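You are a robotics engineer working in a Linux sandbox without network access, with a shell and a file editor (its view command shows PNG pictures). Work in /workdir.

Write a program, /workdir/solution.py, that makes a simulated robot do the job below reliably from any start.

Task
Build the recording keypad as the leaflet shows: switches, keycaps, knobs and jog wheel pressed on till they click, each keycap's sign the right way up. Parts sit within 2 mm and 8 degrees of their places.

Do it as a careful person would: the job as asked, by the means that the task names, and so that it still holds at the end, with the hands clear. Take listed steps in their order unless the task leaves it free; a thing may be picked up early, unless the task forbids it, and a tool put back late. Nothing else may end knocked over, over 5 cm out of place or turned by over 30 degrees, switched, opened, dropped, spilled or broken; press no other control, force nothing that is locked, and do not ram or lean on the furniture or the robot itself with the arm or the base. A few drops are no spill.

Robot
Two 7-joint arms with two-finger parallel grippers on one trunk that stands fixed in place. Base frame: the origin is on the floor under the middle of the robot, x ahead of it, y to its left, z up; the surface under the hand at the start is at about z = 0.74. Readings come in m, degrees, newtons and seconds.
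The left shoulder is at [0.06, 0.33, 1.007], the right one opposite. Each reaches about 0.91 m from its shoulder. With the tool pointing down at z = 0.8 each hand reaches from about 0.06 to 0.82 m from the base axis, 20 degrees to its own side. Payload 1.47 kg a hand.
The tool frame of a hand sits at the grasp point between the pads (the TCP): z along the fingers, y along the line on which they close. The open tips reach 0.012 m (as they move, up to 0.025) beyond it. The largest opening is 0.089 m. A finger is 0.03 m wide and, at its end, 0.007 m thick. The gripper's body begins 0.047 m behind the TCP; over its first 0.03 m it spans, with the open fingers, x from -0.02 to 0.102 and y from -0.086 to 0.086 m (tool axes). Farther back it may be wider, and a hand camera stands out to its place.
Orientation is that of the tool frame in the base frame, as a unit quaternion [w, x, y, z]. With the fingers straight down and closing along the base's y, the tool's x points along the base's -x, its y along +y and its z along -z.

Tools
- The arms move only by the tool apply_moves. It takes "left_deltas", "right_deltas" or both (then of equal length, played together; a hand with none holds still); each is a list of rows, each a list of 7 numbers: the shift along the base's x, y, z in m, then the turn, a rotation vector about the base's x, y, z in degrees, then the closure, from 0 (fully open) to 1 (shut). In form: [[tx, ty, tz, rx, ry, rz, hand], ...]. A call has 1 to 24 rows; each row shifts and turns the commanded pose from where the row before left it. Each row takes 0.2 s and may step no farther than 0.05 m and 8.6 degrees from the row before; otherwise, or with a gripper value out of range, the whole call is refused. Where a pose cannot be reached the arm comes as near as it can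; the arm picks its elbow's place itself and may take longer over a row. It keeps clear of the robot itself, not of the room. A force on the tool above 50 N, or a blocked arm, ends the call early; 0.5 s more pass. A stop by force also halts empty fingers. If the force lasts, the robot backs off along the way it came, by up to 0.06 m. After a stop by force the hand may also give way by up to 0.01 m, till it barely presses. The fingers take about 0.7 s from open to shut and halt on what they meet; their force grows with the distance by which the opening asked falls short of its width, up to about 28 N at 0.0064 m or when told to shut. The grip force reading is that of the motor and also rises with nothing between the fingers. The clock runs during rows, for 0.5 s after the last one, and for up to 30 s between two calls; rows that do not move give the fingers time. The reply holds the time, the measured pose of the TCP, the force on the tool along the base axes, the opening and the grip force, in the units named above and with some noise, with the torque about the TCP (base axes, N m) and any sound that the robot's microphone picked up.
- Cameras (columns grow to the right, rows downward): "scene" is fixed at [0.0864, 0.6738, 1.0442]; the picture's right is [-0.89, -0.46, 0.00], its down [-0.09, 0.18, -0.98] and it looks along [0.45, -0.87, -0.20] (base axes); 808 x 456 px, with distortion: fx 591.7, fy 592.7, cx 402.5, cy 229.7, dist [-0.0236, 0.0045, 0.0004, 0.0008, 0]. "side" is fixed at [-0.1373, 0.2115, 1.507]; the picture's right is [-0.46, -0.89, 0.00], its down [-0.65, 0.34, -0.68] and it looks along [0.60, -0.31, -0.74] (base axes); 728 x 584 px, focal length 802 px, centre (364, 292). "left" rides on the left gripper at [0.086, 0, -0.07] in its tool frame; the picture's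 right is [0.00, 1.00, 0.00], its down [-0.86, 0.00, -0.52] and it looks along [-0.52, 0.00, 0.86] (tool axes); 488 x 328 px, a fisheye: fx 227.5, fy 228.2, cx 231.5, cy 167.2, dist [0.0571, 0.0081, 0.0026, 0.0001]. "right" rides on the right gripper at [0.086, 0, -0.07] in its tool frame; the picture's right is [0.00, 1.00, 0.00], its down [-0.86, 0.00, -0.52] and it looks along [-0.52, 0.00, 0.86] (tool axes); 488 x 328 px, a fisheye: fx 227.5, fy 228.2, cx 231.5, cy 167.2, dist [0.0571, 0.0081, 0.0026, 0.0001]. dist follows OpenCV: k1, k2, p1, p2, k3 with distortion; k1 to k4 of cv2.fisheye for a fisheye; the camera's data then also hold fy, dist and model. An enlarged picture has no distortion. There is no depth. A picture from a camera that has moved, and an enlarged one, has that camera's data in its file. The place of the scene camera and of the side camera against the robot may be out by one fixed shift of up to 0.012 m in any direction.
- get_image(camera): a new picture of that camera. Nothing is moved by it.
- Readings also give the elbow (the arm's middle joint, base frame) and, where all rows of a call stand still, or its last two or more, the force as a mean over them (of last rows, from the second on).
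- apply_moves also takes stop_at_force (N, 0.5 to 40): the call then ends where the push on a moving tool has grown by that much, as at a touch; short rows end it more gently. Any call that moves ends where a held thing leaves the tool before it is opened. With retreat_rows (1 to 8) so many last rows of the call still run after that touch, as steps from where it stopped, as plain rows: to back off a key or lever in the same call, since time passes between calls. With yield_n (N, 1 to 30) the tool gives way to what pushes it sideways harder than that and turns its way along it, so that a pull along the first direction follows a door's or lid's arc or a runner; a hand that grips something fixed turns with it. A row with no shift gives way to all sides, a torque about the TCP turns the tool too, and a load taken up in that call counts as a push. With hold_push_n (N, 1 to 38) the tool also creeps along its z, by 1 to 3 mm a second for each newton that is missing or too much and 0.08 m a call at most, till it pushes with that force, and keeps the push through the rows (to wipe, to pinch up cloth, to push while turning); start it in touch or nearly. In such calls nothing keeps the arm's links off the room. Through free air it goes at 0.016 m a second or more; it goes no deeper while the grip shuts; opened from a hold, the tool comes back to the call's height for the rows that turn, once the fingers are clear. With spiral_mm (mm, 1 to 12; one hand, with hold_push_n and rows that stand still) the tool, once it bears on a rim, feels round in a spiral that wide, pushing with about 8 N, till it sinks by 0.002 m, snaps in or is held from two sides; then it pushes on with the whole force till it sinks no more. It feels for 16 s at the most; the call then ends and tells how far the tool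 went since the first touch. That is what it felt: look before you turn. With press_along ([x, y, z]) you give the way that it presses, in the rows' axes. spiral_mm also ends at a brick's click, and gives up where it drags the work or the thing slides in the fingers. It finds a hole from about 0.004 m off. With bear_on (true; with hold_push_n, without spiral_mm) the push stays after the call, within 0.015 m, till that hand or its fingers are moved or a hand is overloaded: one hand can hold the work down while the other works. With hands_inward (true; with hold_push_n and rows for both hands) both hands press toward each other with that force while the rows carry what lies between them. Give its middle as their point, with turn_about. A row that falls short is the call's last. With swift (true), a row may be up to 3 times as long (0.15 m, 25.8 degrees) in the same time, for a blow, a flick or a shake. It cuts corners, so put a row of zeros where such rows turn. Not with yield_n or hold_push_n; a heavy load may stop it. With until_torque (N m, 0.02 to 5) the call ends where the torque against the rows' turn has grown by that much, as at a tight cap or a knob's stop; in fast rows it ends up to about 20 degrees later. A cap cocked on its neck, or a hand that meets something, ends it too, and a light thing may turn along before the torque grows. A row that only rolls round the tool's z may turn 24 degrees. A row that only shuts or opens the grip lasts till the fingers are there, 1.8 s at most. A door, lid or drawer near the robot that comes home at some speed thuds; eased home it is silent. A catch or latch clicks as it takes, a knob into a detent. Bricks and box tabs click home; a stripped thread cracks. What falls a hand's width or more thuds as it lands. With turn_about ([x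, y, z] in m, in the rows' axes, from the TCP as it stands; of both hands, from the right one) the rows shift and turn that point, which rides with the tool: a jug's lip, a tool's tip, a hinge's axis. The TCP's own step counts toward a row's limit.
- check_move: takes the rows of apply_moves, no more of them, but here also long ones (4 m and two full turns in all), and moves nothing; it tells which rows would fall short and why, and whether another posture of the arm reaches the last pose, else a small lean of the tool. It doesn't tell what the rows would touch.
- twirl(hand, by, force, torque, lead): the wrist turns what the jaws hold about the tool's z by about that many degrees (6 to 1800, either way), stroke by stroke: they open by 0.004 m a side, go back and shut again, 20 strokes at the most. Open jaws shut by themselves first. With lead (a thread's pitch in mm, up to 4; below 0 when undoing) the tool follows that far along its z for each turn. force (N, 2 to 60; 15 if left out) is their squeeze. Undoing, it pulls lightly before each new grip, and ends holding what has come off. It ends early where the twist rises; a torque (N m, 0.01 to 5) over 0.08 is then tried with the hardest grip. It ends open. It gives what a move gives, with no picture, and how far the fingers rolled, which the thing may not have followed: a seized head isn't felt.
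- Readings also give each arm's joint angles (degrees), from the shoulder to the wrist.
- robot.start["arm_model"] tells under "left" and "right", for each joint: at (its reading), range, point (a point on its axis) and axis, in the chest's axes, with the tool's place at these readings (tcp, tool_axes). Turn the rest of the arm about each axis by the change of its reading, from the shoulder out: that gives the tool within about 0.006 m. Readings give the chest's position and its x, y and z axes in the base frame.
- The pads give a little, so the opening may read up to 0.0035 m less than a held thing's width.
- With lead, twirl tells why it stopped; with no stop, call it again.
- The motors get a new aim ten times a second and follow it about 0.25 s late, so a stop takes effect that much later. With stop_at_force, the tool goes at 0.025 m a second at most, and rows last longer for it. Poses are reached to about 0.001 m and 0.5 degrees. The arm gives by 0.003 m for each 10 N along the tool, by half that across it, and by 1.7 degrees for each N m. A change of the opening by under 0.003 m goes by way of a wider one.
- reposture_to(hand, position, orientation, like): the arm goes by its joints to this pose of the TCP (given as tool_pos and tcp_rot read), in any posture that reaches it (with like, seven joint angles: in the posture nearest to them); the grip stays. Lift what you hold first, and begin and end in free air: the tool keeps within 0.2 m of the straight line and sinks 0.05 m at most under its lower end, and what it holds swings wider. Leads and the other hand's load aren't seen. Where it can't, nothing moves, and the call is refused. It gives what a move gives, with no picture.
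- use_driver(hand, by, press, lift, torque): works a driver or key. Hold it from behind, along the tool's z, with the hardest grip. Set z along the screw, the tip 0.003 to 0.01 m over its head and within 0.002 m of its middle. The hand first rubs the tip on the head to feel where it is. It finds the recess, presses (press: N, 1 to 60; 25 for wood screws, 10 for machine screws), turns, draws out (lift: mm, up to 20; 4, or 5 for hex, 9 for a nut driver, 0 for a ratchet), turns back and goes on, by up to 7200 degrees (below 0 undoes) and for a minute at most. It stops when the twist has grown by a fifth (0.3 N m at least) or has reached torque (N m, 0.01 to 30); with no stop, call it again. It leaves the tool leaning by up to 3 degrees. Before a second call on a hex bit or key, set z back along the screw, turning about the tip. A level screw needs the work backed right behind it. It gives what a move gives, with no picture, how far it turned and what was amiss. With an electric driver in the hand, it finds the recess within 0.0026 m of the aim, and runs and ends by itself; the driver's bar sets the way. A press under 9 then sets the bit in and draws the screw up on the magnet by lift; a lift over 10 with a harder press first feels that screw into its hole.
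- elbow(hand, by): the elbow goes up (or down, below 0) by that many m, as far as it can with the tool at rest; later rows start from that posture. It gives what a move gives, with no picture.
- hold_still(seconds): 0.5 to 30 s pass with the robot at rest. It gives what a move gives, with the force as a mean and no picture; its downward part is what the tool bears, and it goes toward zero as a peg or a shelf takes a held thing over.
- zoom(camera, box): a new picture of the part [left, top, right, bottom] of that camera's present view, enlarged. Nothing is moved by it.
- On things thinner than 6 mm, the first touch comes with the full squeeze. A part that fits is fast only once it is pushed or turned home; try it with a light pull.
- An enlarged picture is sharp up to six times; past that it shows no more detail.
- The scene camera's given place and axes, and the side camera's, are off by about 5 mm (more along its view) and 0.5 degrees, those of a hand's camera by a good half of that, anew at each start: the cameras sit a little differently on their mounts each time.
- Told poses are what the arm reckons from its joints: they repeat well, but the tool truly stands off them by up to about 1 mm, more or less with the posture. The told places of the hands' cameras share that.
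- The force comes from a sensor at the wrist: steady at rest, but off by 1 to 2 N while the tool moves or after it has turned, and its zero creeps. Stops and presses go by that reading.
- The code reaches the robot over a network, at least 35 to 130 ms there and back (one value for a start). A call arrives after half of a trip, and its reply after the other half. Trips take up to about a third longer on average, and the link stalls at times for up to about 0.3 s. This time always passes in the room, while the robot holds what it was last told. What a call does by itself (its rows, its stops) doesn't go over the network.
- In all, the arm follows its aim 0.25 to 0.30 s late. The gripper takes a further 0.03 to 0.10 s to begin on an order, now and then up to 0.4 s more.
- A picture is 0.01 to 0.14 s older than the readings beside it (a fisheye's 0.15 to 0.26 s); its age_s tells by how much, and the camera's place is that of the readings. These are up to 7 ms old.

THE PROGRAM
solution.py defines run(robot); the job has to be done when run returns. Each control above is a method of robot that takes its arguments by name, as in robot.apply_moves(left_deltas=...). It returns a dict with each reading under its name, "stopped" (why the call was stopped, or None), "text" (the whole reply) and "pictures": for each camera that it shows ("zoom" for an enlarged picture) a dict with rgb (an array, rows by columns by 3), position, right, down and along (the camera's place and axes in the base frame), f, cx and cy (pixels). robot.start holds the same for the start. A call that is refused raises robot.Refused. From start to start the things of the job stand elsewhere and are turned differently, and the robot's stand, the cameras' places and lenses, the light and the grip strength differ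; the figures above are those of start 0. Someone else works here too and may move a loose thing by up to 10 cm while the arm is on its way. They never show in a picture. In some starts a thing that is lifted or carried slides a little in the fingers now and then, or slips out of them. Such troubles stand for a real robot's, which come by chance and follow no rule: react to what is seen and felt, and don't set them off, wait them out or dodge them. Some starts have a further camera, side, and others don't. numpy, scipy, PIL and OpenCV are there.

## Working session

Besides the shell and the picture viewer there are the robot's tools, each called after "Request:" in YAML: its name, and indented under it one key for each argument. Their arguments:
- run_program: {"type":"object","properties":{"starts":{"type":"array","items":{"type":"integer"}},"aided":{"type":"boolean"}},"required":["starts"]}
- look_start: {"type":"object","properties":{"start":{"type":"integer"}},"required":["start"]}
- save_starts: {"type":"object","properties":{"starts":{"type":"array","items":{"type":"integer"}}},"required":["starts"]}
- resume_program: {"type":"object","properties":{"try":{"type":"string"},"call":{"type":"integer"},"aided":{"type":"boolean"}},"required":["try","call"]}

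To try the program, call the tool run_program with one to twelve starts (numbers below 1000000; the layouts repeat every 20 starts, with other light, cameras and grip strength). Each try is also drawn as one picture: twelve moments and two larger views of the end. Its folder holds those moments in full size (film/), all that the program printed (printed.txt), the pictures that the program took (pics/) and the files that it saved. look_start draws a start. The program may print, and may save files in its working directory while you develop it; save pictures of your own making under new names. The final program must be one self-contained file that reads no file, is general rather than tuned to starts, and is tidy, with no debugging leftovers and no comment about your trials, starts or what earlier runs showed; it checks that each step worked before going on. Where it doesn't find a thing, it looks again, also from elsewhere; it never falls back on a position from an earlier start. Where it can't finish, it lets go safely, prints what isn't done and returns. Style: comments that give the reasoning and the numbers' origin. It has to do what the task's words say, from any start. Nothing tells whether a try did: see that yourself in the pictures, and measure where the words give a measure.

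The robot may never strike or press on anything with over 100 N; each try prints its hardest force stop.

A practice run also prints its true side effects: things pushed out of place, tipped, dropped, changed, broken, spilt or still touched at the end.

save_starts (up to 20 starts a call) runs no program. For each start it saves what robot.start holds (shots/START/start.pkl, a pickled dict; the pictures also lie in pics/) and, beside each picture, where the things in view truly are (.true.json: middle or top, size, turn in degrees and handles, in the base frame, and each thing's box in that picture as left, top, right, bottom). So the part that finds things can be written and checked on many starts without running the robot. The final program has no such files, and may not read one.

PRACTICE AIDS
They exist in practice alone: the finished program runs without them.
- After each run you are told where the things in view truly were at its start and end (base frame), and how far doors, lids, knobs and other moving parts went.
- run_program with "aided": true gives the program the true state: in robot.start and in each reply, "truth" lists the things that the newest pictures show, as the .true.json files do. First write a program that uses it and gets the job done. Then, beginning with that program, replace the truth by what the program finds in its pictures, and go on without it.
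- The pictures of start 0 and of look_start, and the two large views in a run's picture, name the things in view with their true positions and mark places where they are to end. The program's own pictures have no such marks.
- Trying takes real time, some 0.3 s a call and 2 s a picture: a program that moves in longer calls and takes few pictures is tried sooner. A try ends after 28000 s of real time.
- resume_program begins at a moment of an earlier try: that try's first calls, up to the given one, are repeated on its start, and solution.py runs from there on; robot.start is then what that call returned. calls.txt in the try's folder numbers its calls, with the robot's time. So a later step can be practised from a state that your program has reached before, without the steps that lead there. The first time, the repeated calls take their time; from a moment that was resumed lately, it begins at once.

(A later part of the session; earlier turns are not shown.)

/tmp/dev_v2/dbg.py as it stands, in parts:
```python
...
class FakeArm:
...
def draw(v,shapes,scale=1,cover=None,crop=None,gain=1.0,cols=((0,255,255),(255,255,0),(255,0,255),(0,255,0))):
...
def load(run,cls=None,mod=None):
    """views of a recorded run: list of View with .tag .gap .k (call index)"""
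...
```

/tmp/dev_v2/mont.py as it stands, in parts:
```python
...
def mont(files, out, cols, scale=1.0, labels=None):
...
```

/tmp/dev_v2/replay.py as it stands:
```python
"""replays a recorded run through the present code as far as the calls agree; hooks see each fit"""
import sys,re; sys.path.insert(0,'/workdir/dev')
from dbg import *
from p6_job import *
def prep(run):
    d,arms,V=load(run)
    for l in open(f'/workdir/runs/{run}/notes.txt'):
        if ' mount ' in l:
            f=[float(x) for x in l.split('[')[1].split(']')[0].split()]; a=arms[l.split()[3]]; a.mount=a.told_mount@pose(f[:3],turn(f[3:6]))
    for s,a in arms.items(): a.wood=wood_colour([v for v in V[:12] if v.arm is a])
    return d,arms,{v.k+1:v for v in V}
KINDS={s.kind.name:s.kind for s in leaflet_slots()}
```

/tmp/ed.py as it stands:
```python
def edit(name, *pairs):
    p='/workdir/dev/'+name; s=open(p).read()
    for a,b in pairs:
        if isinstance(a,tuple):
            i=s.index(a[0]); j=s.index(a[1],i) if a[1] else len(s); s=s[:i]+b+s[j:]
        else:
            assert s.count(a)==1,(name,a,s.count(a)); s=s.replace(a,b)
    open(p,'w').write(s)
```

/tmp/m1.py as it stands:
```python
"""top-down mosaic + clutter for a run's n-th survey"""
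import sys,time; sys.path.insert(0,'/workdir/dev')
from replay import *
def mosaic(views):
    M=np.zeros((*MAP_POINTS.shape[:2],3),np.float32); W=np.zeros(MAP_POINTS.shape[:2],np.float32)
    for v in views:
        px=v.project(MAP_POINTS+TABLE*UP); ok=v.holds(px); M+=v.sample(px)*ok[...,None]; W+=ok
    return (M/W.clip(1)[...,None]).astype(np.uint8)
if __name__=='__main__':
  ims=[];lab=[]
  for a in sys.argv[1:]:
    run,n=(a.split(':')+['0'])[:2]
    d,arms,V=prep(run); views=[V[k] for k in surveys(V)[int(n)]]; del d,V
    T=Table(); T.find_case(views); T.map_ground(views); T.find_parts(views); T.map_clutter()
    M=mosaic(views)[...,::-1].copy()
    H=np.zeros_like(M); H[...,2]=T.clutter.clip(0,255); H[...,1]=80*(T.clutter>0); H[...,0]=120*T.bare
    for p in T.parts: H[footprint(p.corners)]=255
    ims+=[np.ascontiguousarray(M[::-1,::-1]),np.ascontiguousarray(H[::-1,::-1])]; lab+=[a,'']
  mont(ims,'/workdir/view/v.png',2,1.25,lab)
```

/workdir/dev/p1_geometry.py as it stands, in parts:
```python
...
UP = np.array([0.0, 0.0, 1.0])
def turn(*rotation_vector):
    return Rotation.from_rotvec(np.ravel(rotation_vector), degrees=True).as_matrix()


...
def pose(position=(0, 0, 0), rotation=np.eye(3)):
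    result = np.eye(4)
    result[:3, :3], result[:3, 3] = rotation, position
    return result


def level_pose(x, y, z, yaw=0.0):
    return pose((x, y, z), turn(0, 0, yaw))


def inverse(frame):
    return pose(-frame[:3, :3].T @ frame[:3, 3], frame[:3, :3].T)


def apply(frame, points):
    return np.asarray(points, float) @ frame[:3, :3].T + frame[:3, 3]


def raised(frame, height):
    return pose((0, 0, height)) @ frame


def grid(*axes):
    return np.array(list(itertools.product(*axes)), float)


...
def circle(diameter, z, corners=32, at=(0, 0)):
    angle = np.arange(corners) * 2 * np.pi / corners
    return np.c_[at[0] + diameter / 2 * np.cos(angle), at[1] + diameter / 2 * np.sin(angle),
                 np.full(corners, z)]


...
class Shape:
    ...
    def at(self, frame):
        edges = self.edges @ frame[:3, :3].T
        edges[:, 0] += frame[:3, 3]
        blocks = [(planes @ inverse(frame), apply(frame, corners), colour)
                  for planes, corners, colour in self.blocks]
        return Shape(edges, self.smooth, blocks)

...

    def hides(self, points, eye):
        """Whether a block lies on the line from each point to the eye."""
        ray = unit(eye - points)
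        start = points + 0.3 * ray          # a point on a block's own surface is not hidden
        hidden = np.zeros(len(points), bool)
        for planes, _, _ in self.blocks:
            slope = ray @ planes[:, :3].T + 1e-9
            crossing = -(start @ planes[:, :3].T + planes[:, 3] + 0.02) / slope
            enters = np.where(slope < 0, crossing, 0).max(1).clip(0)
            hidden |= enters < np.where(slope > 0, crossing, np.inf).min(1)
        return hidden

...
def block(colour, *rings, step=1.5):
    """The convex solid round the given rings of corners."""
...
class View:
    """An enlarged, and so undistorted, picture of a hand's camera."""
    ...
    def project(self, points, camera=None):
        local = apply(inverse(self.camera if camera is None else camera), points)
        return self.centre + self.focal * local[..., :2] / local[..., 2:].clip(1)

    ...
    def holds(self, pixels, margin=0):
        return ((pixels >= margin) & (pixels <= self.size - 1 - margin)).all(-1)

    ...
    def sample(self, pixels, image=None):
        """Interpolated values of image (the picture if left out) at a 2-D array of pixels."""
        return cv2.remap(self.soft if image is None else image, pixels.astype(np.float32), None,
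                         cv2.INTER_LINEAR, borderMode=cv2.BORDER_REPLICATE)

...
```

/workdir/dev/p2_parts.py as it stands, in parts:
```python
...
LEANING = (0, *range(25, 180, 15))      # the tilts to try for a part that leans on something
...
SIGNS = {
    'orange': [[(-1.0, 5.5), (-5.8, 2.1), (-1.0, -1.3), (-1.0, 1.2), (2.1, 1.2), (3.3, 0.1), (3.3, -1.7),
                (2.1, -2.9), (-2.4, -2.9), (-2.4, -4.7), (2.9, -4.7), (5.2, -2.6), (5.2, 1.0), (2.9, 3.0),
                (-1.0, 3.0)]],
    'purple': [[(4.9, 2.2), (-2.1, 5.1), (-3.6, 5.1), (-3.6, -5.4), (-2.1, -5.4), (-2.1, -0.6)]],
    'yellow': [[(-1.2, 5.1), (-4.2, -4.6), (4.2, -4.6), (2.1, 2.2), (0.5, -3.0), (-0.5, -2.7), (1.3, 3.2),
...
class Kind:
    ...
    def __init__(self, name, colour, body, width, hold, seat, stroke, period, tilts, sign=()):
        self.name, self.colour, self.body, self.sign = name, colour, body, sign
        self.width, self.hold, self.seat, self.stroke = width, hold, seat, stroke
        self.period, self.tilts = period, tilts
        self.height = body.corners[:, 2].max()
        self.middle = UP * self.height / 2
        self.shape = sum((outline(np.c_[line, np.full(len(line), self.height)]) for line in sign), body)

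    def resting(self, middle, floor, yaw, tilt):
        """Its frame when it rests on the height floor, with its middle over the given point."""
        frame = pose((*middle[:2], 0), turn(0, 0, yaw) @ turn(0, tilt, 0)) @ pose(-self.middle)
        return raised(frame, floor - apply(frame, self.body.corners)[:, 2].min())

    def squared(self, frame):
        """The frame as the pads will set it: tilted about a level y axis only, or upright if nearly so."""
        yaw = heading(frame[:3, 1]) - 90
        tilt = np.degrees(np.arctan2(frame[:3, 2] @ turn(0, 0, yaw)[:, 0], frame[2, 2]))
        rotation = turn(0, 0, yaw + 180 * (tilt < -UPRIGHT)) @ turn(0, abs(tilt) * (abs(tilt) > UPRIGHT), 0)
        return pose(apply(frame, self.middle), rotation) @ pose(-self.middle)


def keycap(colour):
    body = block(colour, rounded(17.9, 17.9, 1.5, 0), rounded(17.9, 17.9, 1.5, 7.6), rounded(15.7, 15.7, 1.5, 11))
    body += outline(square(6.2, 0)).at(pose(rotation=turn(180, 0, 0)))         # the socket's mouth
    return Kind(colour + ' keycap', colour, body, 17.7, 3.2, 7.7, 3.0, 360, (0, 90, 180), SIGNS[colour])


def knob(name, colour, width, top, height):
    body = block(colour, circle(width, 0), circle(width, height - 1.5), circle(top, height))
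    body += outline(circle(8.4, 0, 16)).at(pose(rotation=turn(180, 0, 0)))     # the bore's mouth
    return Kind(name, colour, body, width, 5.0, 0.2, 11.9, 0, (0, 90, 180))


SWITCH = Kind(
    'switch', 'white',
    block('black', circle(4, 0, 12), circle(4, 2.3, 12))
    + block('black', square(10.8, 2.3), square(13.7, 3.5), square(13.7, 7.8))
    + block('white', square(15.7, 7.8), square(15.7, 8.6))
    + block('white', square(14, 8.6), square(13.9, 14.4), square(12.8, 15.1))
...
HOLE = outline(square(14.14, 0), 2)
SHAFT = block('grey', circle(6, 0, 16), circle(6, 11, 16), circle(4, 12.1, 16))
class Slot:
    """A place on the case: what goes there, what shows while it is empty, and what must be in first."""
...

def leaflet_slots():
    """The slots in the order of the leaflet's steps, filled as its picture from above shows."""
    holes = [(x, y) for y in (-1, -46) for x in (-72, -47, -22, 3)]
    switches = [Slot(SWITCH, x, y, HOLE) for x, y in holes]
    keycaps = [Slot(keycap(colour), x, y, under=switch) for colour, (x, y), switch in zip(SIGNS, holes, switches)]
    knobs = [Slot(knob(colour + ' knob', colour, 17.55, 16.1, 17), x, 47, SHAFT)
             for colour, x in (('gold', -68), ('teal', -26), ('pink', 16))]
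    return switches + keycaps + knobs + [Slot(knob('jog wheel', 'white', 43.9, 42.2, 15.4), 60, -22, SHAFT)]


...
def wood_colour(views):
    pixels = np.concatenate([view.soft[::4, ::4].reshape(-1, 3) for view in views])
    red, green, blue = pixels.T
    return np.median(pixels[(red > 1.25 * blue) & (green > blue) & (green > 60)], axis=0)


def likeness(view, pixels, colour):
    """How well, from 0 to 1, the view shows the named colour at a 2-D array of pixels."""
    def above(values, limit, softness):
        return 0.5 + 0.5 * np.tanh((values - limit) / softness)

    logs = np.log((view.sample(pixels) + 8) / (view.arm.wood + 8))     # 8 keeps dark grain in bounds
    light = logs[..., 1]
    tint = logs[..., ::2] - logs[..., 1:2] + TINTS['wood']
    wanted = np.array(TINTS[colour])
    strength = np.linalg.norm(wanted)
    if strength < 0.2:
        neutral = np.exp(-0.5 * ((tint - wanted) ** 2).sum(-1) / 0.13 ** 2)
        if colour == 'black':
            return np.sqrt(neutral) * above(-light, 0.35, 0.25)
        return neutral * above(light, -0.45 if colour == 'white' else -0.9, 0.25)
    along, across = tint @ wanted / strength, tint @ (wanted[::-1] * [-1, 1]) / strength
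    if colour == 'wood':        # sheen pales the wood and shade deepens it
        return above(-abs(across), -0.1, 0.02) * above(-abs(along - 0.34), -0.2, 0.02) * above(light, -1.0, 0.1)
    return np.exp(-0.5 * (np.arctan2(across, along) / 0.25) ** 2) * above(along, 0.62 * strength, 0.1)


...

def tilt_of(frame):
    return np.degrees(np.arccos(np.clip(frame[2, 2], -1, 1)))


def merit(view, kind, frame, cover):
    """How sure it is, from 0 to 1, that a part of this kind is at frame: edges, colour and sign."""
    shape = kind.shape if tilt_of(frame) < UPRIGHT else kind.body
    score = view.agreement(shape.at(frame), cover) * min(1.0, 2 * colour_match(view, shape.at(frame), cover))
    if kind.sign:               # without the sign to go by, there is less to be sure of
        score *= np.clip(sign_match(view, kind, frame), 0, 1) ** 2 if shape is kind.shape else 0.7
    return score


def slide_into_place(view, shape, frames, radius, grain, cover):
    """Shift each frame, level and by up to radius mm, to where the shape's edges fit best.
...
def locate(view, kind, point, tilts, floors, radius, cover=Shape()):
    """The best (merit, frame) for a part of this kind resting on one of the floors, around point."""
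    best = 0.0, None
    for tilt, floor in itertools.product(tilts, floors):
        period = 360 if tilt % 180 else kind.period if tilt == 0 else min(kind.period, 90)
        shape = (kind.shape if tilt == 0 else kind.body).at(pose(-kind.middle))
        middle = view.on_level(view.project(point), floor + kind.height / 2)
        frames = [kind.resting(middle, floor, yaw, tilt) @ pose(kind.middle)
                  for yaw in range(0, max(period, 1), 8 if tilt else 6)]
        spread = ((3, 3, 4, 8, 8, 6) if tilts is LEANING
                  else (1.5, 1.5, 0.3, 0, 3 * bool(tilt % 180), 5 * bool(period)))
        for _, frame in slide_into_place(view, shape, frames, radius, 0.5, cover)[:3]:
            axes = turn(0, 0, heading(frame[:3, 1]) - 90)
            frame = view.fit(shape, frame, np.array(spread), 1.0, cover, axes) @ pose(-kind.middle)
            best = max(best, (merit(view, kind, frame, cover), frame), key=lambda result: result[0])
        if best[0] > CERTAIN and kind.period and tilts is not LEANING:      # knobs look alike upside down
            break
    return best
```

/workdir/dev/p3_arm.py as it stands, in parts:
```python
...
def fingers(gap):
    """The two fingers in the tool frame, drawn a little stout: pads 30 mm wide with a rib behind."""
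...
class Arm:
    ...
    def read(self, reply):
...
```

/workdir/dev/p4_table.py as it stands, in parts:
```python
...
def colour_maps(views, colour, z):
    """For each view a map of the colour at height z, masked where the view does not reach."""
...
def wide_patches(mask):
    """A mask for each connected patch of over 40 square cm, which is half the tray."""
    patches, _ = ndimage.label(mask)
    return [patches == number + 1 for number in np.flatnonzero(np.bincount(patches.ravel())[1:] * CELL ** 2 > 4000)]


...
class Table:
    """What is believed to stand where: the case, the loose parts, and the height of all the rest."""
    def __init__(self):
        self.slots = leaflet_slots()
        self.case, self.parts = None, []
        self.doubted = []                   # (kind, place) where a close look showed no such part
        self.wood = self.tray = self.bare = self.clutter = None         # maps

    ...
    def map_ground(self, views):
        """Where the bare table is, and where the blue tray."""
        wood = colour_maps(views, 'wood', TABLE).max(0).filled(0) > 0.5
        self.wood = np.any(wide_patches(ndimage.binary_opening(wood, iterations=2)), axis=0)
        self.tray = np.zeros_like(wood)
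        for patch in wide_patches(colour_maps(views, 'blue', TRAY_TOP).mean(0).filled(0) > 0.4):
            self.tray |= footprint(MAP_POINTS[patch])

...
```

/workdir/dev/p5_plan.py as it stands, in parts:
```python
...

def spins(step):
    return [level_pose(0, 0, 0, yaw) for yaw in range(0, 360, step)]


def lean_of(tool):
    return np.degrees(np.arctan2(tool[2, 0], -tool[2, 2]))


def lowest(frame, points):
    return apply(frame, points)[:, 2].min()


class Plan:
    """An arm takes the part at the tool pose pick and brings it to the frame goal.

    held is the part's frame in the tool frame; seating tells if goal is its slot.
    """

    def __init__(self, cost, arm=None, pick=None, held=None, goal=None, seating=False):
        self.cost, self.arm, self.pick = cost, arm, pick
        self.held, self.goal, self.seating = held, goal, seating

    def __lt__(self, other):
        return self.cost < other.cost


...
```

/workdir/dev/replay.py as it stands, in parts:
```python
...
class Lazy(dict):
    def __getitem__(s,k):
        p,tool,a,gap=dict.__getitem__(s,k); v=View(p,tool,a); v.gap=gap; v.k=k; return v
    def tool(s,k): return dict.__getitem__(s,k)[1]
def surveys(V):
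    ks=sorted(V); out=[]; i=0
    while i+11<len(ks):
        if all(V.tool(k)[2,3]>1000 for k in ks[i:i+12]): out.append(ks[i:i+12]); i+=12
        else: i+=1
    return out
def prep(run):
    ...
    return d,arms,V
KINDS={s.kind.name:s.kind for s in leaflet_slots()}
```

View /workdir/view/v.png

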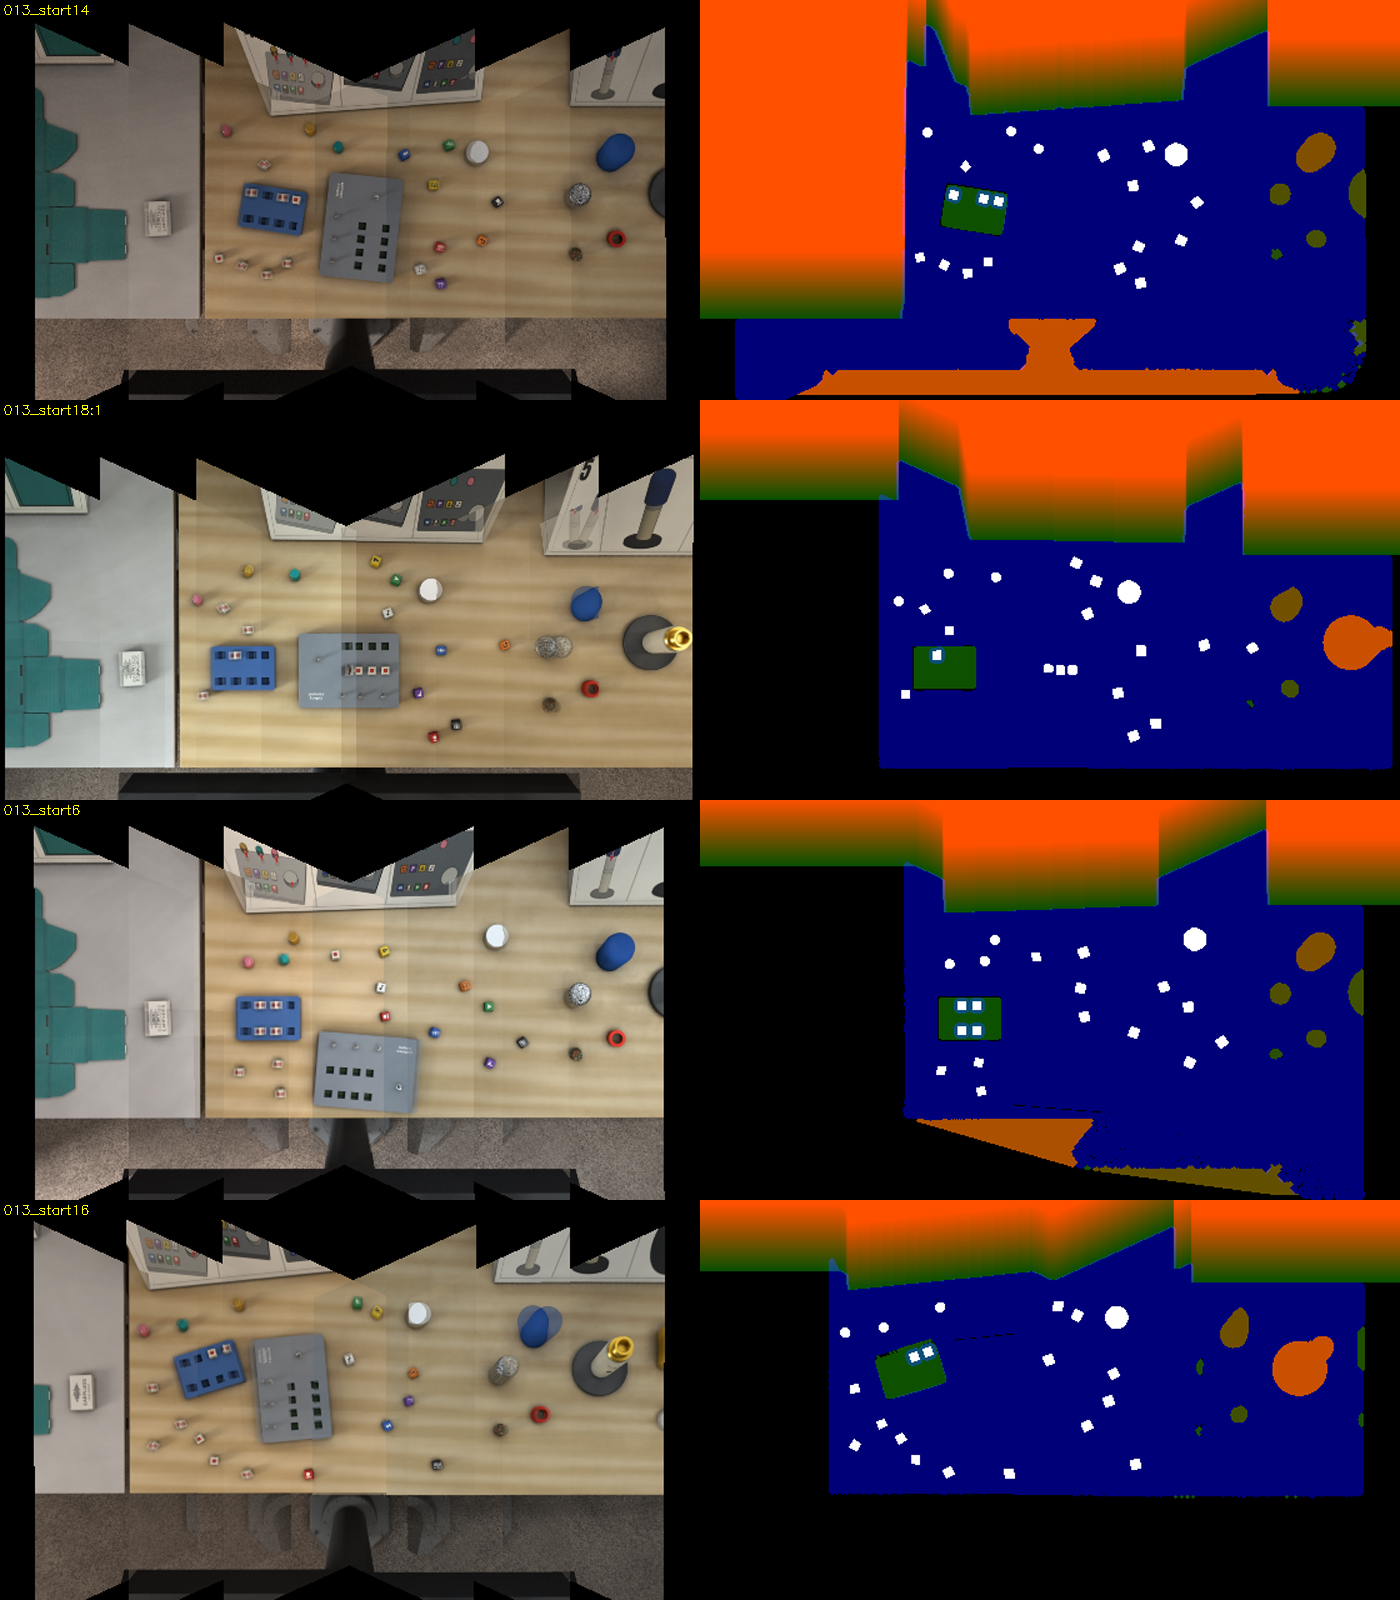

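```bash
mkdir -p /workdir/data; cd /workdir; cat > /tmp/ex.py <<'E'
import sys,glob; sys.path.insert(0,'/workdir/dev')
from replay import *
for run in sys.argv[1:]:
    d,arms,V=prep(run); S=surveys(V)[:3]
    out=dict(mount={s:a.mount for s,a in arms.items()},S=[[(dict.__getitem__(V,k)[0],V.tool(k),dict.__getitem__(V,k)[2].side) for k in ks] for ks in S])
    pickle.dump(out,open(f'/workdir/data/{run}.pkl','wb')); print(run,len(S),flush=True); del d,V,out
E
cat >> dev/replay.py <<'E'
def stored(run):
    D=pickle.load(open(f'/workdir/data/{run}.pkl','rb')); out=[]
    for S in D['S']:
        arms={s:FakeArm() for s in D['mount']}
        for s,a in arms.items(): a.mount=D['mount'][s]
        views=[View(p,t,arms[s]) for p,t,s in S]
        for a in arms.values(): a.wood=wood_colour([v for v in views if v.arm is a])
        out.append(views)
    return out
E
timeout 570 python3 /tmp/ex.py $(cd runs; ls -d 012_* 013_* 011_start8) | tr '\n' ' '
```

```text
011_start8 2 012_start0 1 012_start1 3 012_start20 2 012_start3 1 012_start4 1 012_start5 2 013_start10 3 013_start11 1 013_start12 3 013_start13 3 013_start14 3 013_start15 2 013_start16 3 013_start17 2 013_start18 3 013_start6 1 013_start7 2 013_start9 1 
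```

```bash
cd /workdir; cat > /tmp/m2.py <<'E'
import sys,glob,os; sys.path.insert(0,'/workdir/dev'); sys.path.insert(0,'/tmp')
from replay import *
from m1 import mosaic
ims=[];lab=[]
for p in sorted(glob.glob('/workdir/data/01*.pkl')):
    run=os.path.basename(p)[:-4]; views=stored(run)[-1]
    maps=colour_maps(views,'wood',TABLE).filled(0)
    old=np.any(wide_patches(ndimage.binary_opening(maps.max(0)>.5,iterations=2)),axis=0)
    new=np.any(wide_patches(np.any([ndimage.binary_opening(m>.5,iterations=2) for m in maps],axis=0)),axis=0)
    M=mosaic(views)[...,::-1].copy(); M[old&~new]=(0,0,255); M[new]=M[new]//2+np.array([0,100,0],np.uint8)
    ims.append(np.ascontiguousarray(M[::-1,::-1])); lab.append(run)
mont(ims,'/workdir/view/v.png',4,.7,lab)
E
timeout 550 python3 /tmp/m2.py
```

```text
(no output)
```

View /workdir/view/v.png

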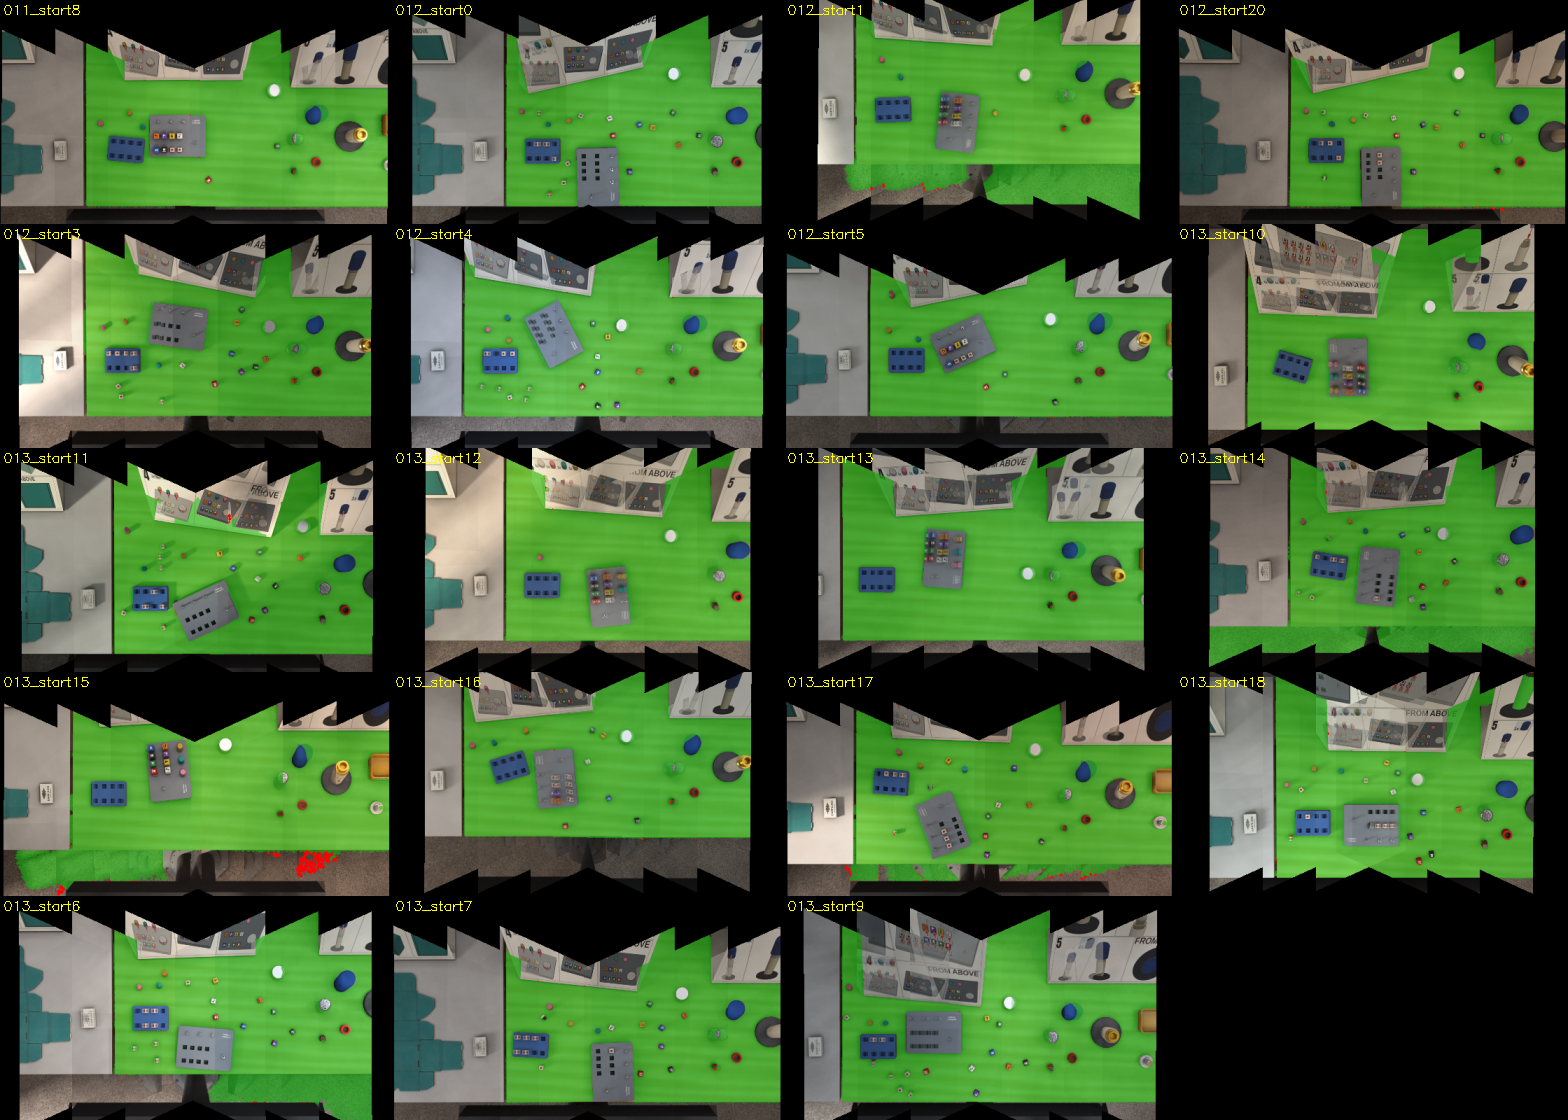

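```bash
cd /workdir; cat > /tmp/m3.py <<'E'
import sys,glob,os; sys.path.insert(0,'/workdir/dev'); sys.path.insert(0,'/tmp')
from replay import *
ims=[];lab=[]
for run in '012_start1 013_start6 013_start14 013_start15 013_start17 013_start11'.split():
    views=stored(run)[0]; L=np.ma.masked_all((len(views),*MAP_POINTS.shape[:2],3))
    for l,v in zip(L,views):
        px=v.project(MAP_POINTS+TABLE*UP); ok=v.holds(px)
        logs=np.log((v.sample(px)+8)/(v.arm.wood+8)); t=logs[...,::2]-logs[...,1:2]+TINTS['wood']; w=np.array(TINTS['wood']); s=np.linalg.norm(w)
        l[:]=np.ma.array(np.dstack([t@w/s,t@(w[::-1]*[-1,1])/s,logs[...,1]]),mask=np.dstack([~ok]*3))
    M=L.mean(0).filled(0)
    for c,(lo,hi) in enumerate([(0,.5),(-.2,.2),(-1.2,.4)]):
        ims.append(cv2.applyColorMap(((M[::-1,::-1,c]-lo)/(hi-lo)*255).clip(0,255).astype(np.uint8),cv2.COLORMAP_JET)); lab.append(f'{run} {lo}..{hi}')
mont(ims,'/workdir/view/v.png',3,.8,lab)
E
timeout 550 python3 /tmp/m3.py
```

```text
(no output)
```

View /workdir/view/v.png

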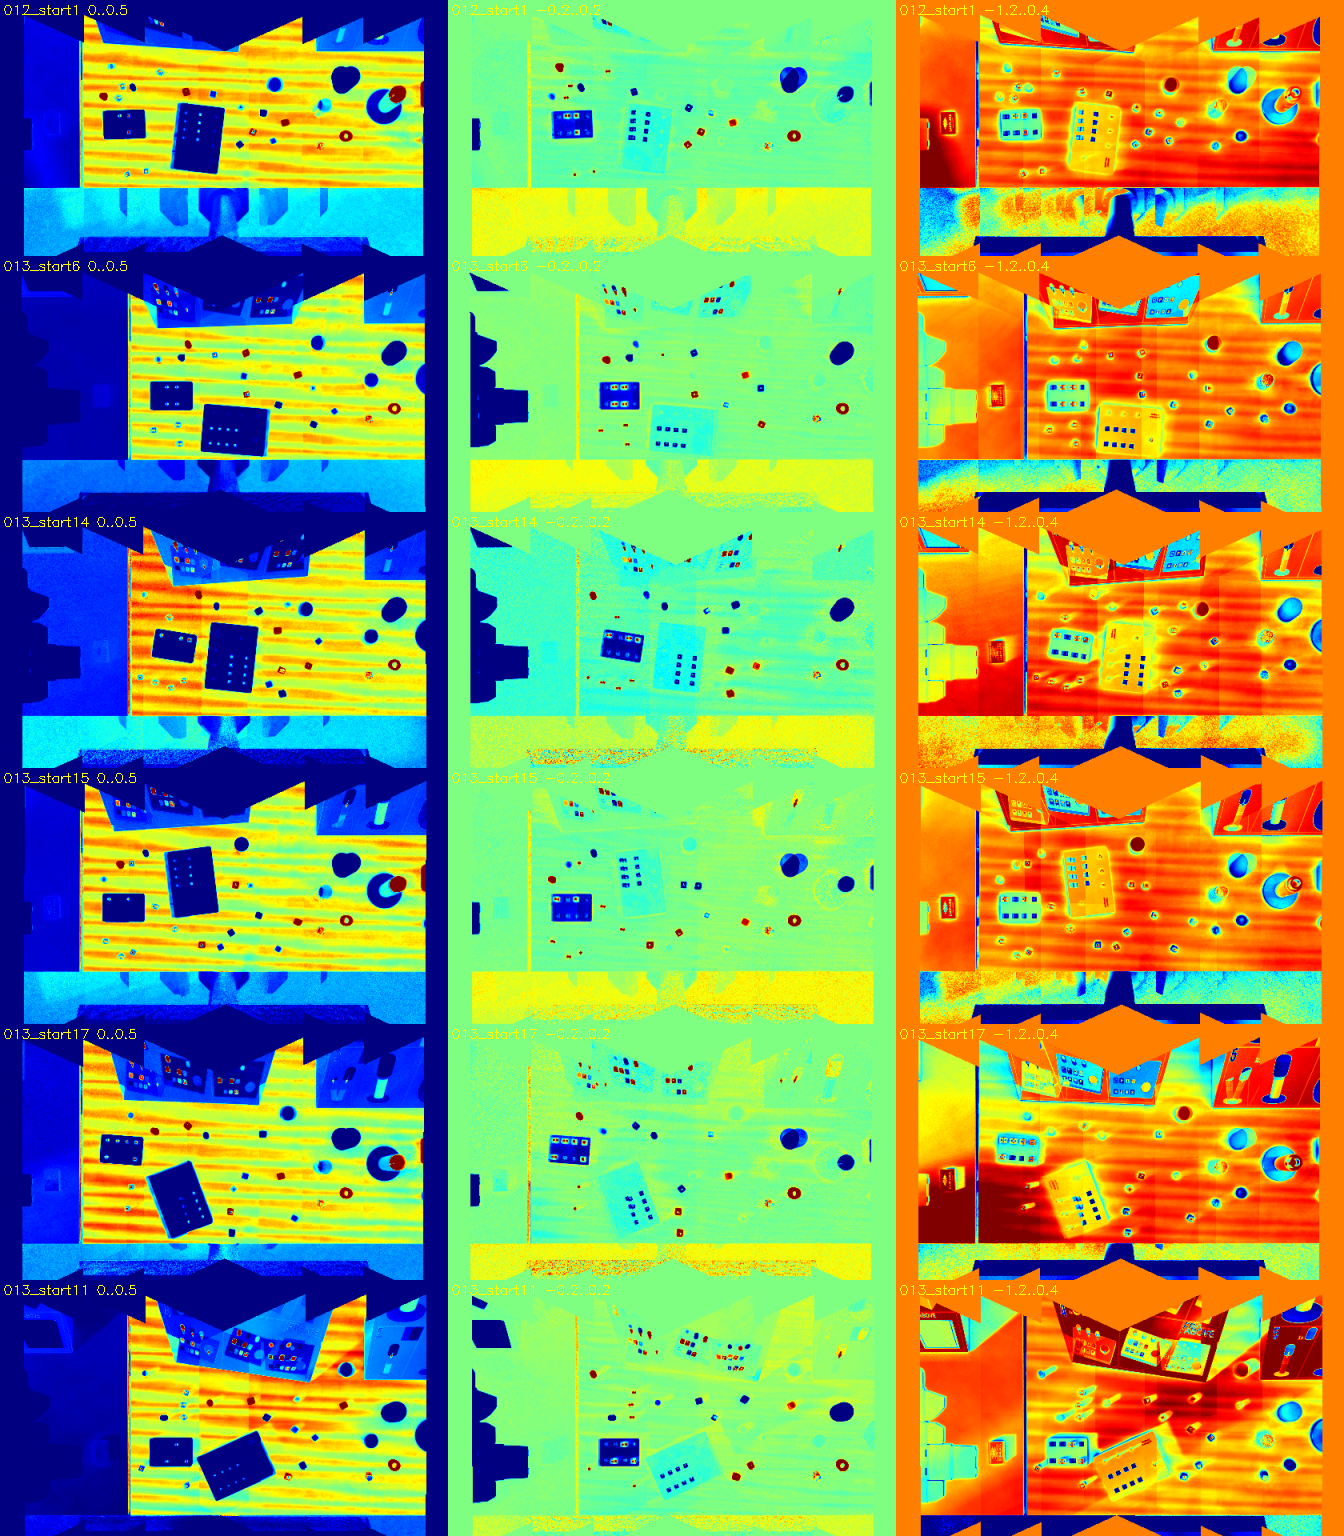

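```bash
cd /workdir; cp -r dev /tmp/dev_v3; python3 - <<'E'
import sys; sys.path.insert(0,'/tmp')
from ed import edit
edit('p2_parts.py',(("    if colour == 'wood':","    return np.exp(-0.5 * (np.arctan2"),
"""    if colour == 'wood':        # sheen pales the wood and shade deepens it; the carpet is pale and redder
        return (above(along - 2 * across.clip(0), 0.17, 0.02) * above(-along, -0.54, 0.02)
                * above(-abs(across), -0.1, 0.02) * above(light, -1.0, 0.1))
"""))
E
cat > /tmp/m2.py <<'E'
import sys,glob,os; sys.path.insert(0,'/workdir/dev'); sys.path.insert(0,'/tmp')
from replay import *
from m1 import mosaic
ims=[];lab=[]
for p in sorted(glob.glob('/workdir/data/01*.pkl')):
    run=os.path.basename(p)[:-4]; views=stored(run)[int(sys.argv[1])]
    T=Table(); T.map_ground(views)
    M=mosaic(views)[...,::-1].copy(); M[T.wood]=M[T.wood]//2+np.array([0,100,0],np.uint8)
    ims.append(np.ascontiguousarray(M[::-1,::-1])); lab.append(run)
mont(ims,'/workdir/view/v.png',4,.7,lab)
E
timeout 550 python3 /tmp/m2.py 0
```

```text
(no output)
```

View /workdir/view/v.png

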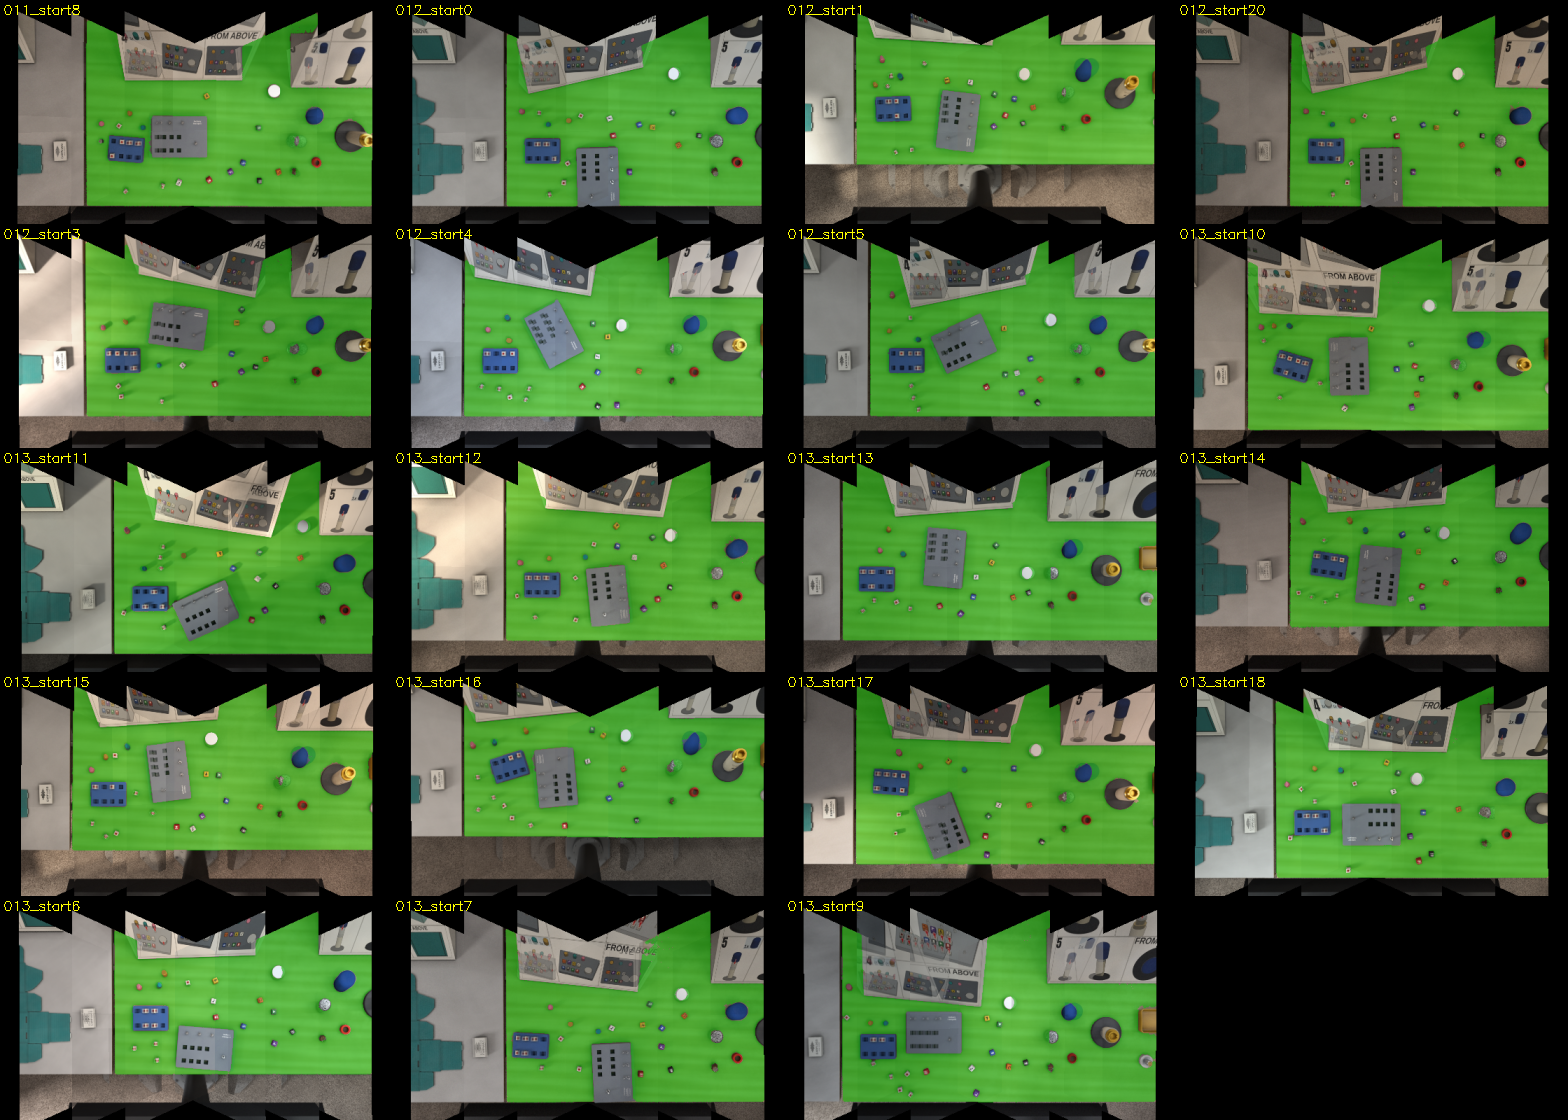

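```bash
cd /workdir
python3 - <<'E'
import sys; sys.path.insert(0,'/tmp')
from ed import edit
edit('p1_geometry.py',
("""    def hides(self, points, eye):""",
'''    def encloses(self, points):
        """Whether any of the points lies inside a block."""
        return any((points @ planes[:, :3].T + planes[:, 3] < 0).all(1).any() for planes, _, _ in self.blocks)

    def hides(self, points, eye):'''),
("def grid(*axes):",
'''def spins(step):
    return [level_pose(0, 0, 0, yaw) for yaw in range(0, 360, step)]


def tilt_of(frame):
    return np.degrees(np.arccos(np.clip(frame[2, 2], -1, 1)))


def lowest(frame, points):
    return apply(frame, points)[:, 2].min()


def grid(*axes):'''))
edit('p2_parts.py',
(("def tilt_of(frame):","def merit("),
'''def bore_as_expected(view, kind, frame):
    """Whether the end of a knob that faces the camera is dark in the middle if it is the foot, and only then."""
    foot_shows = apply(inverse(frame), view.eye)[2] < 0
    middle, rim = (view.sample(view.project(apply(frame, circle(width, 0 if foot_shows else kind.height)))[None]).mean()
                   for width in (4, 13))
    return foot_shows == (middle < 0.8 * rim)


'''),
("""    return score


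def slide""","""    elif not kind.period and not bore_as_expected(view, kind, frame):
        score *= 0.6
    return score


def slide"""),
("""        self.middle = UP * self.height / 2
""","""        self.middle = UP * self.height / 2
        self.diagonal = 2 * np.linalg.norm(body.corners - self.middle, axis=1).max()
"""),
(("    def resting(self","    def squared("),
'''    def resting(self, middle, floor, yaw, tilt, roll=0):
        """Its frame when it rests on the height floor, with its middle over the given point."""
        frame = pose((*middle[:2], 0), turn(0, 0, yaw) @ turn(0, tilt, 0) @ turn(0, 0, roll)) @ pose(-self.middle)
        return raised(frame, floor - lowest(frame, self.body.corners))

'''),
(("def leaflet_slots():","# -----"),
'''def leaflet_steps():
    """The slots of each of the leaflet's steps, filled as its picture from above shows."""
    holes = [(x, y) for y in (-1, -46) for x in (-72, -47, -22, 3)]
    switches = [Slot(SWITCH, x, y, HOLE) for x, y in holes]
    keycaps = [Slot(keycap(colour), x, y, under=switch) for colour, (x, y), switch in zip(SIGNS, holes, switches)]
    knobs = [Slot(knob(colour + ' knob', colour, 17.55, 16.1, 17), x, 47, SHAFT)
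             for colour, x in (('gold', -68), ('teal', -26), ('pink', 16))]
    return [switches, keycaps, knobs, [Slot(knob('jog wheel', 'white', 43.9, 42.2, 15.4), 60, -22, SHAFT)]]


'''),
("""        frames = [kind.resting(middle, floor, yaw, tilt) @ pose(kind.middle)
                  for yaw in range(0, max(period, 1), 8 if tilt else 6)]
""","""        # Propped on something, a square part may also lie on any corner.
        rolls = range(0, 90, 15) if tilts is LEANING and tilt and kind.period else [0]
        frames = [kind.resting(middle, floor, yaw, tilt, roll) @ pose(kind.middle)
                  for yaw in range(0, max(period, 1), 8 if tilt else 6) for roll in rolls]
"""))
edit('p5_plan.py',(("def spins(step):","def lean_of"),""),(("def lowest(frame","class Plan:"),""))
s=open('/workdir/dev/replay.py').read().replace("for s in leaflet_slots()","for s in sum(leaflet_steps(),[])"); open('/workdir/dev/replay.py','w').write(s)
edit('p4_table.py',("        self.slots = leaflet_slots()\n","        self.steps = leaflet_steps()\n        self.slots = sum(self.steps, [])\n"))
E
cat > /tmp/t10.py <<'E'
import sys,time; sys.path.insert(0,'/workdir/dev')
from replay import *
run=sys.argv[1]; d,arms,V=prep(run); ims=[];lab=[]
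for a in sys.argv[2:]:
    k,name,x,y,z,fl=a.split(','); v=V[int(k)]; kind=[K for n,K in KINDS.items() if n.startswith(name)][0]; P=np.array([x,y,z],float); fl=float(fl)
    cover=fingers(v.gap).at(v.tool); t=time.time()
    s0,f0=locate(v,kind,P,kind.tilts,[fl],14,cover); t1=time.time()
    s1,f1=locate(v,kind,P,LEANING,np.arange(fl-3,fl+20,10),14,cover)
    print(k,name,'rest %.2f T%.0f'%(s0,tilt_of(f0)),apply(f0,kind.middle),'| lean %.2f T%.0f'%(s1,tilt_of(f1)),apply(f1,kind.middle),f1[2,:3],'%.0f s %.0f s'%(t1-t,time.time()-t1),flush=True)
    ims.append(draw(v,[kind.body.at(f1)],crop=(apply(f1,kind.middle),kind.width*.6+12,380),cover=cover)); lab.append(f'{k} {s1:.2f}')
mont(ims,'/workdir/view/v.png',4,1,lab)
E
timeout 580 python3 /tmp/t10.py 013_start18 1168,sw,412,2,768,762 1170,sw,412,2,768,762 1278,sw,412,2,768,762 1280,sw,412,2,768,762 1197,sw,452,-400,748,740 1224,sw,479,37,770,762 1251,sw,472,2,770,762 1253,sw,472,2,770,762
```

```text
1168 sw rest 0.15 T98 [407.53 -12.3  769.68] | lean 0.57 T92 [410.27  -0.76 769.07] [-0.71  0.7  -0.04] 1 s 11 s
1170 sw rest 0.46 T97 [411.87   1.55 769.67] | lean 0.72 T96 [410.73   1.65 767.26] [-0.7   0.7  -0.11] 0 s 11 s
1278 sw rest 0.16 T98 [407.46 -12.2  769.69] | lean 0.71 T96 [409.78   2.05 765.45] [-0.71  0.7  -0.1 ] 0 s 12 s
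1280 sw rest 0.46 T96 [411.94   1.47 769.67] | lean 0.69 T96 [410.51   1.56 766.97] [-0.71  0.69 -0.11] 1 s 13 s
1197 sw rest 0.31 T143 [ 466.48 -413.06  748.55] | lean 0.36 T144 [ 453.07 -400.36  767.07] [-0.12  0.58 -0.81] 1 s 12 s
1224 sw rest 0.18 T77 [485.58  29.26 769.98] | lean 0.33 T57 [495.77  24.19 789.93] [-0.71  0.46  0.54] 1 s 13 s
1251 sw rest 0.28 T98 [470.5    7.98 769.68] | lean 0.25 T41 [456.92  -9.88 789.34] [-0.46  0.46  0.76] 1 s 13 s
1253 sw rest 0.24 T0 [461.16   4.5  771.25] | lean 0.27 T90 [459.96 -11.49 779.1 ] [-0.98  0.22  0.  ] 1 s 12 s
```

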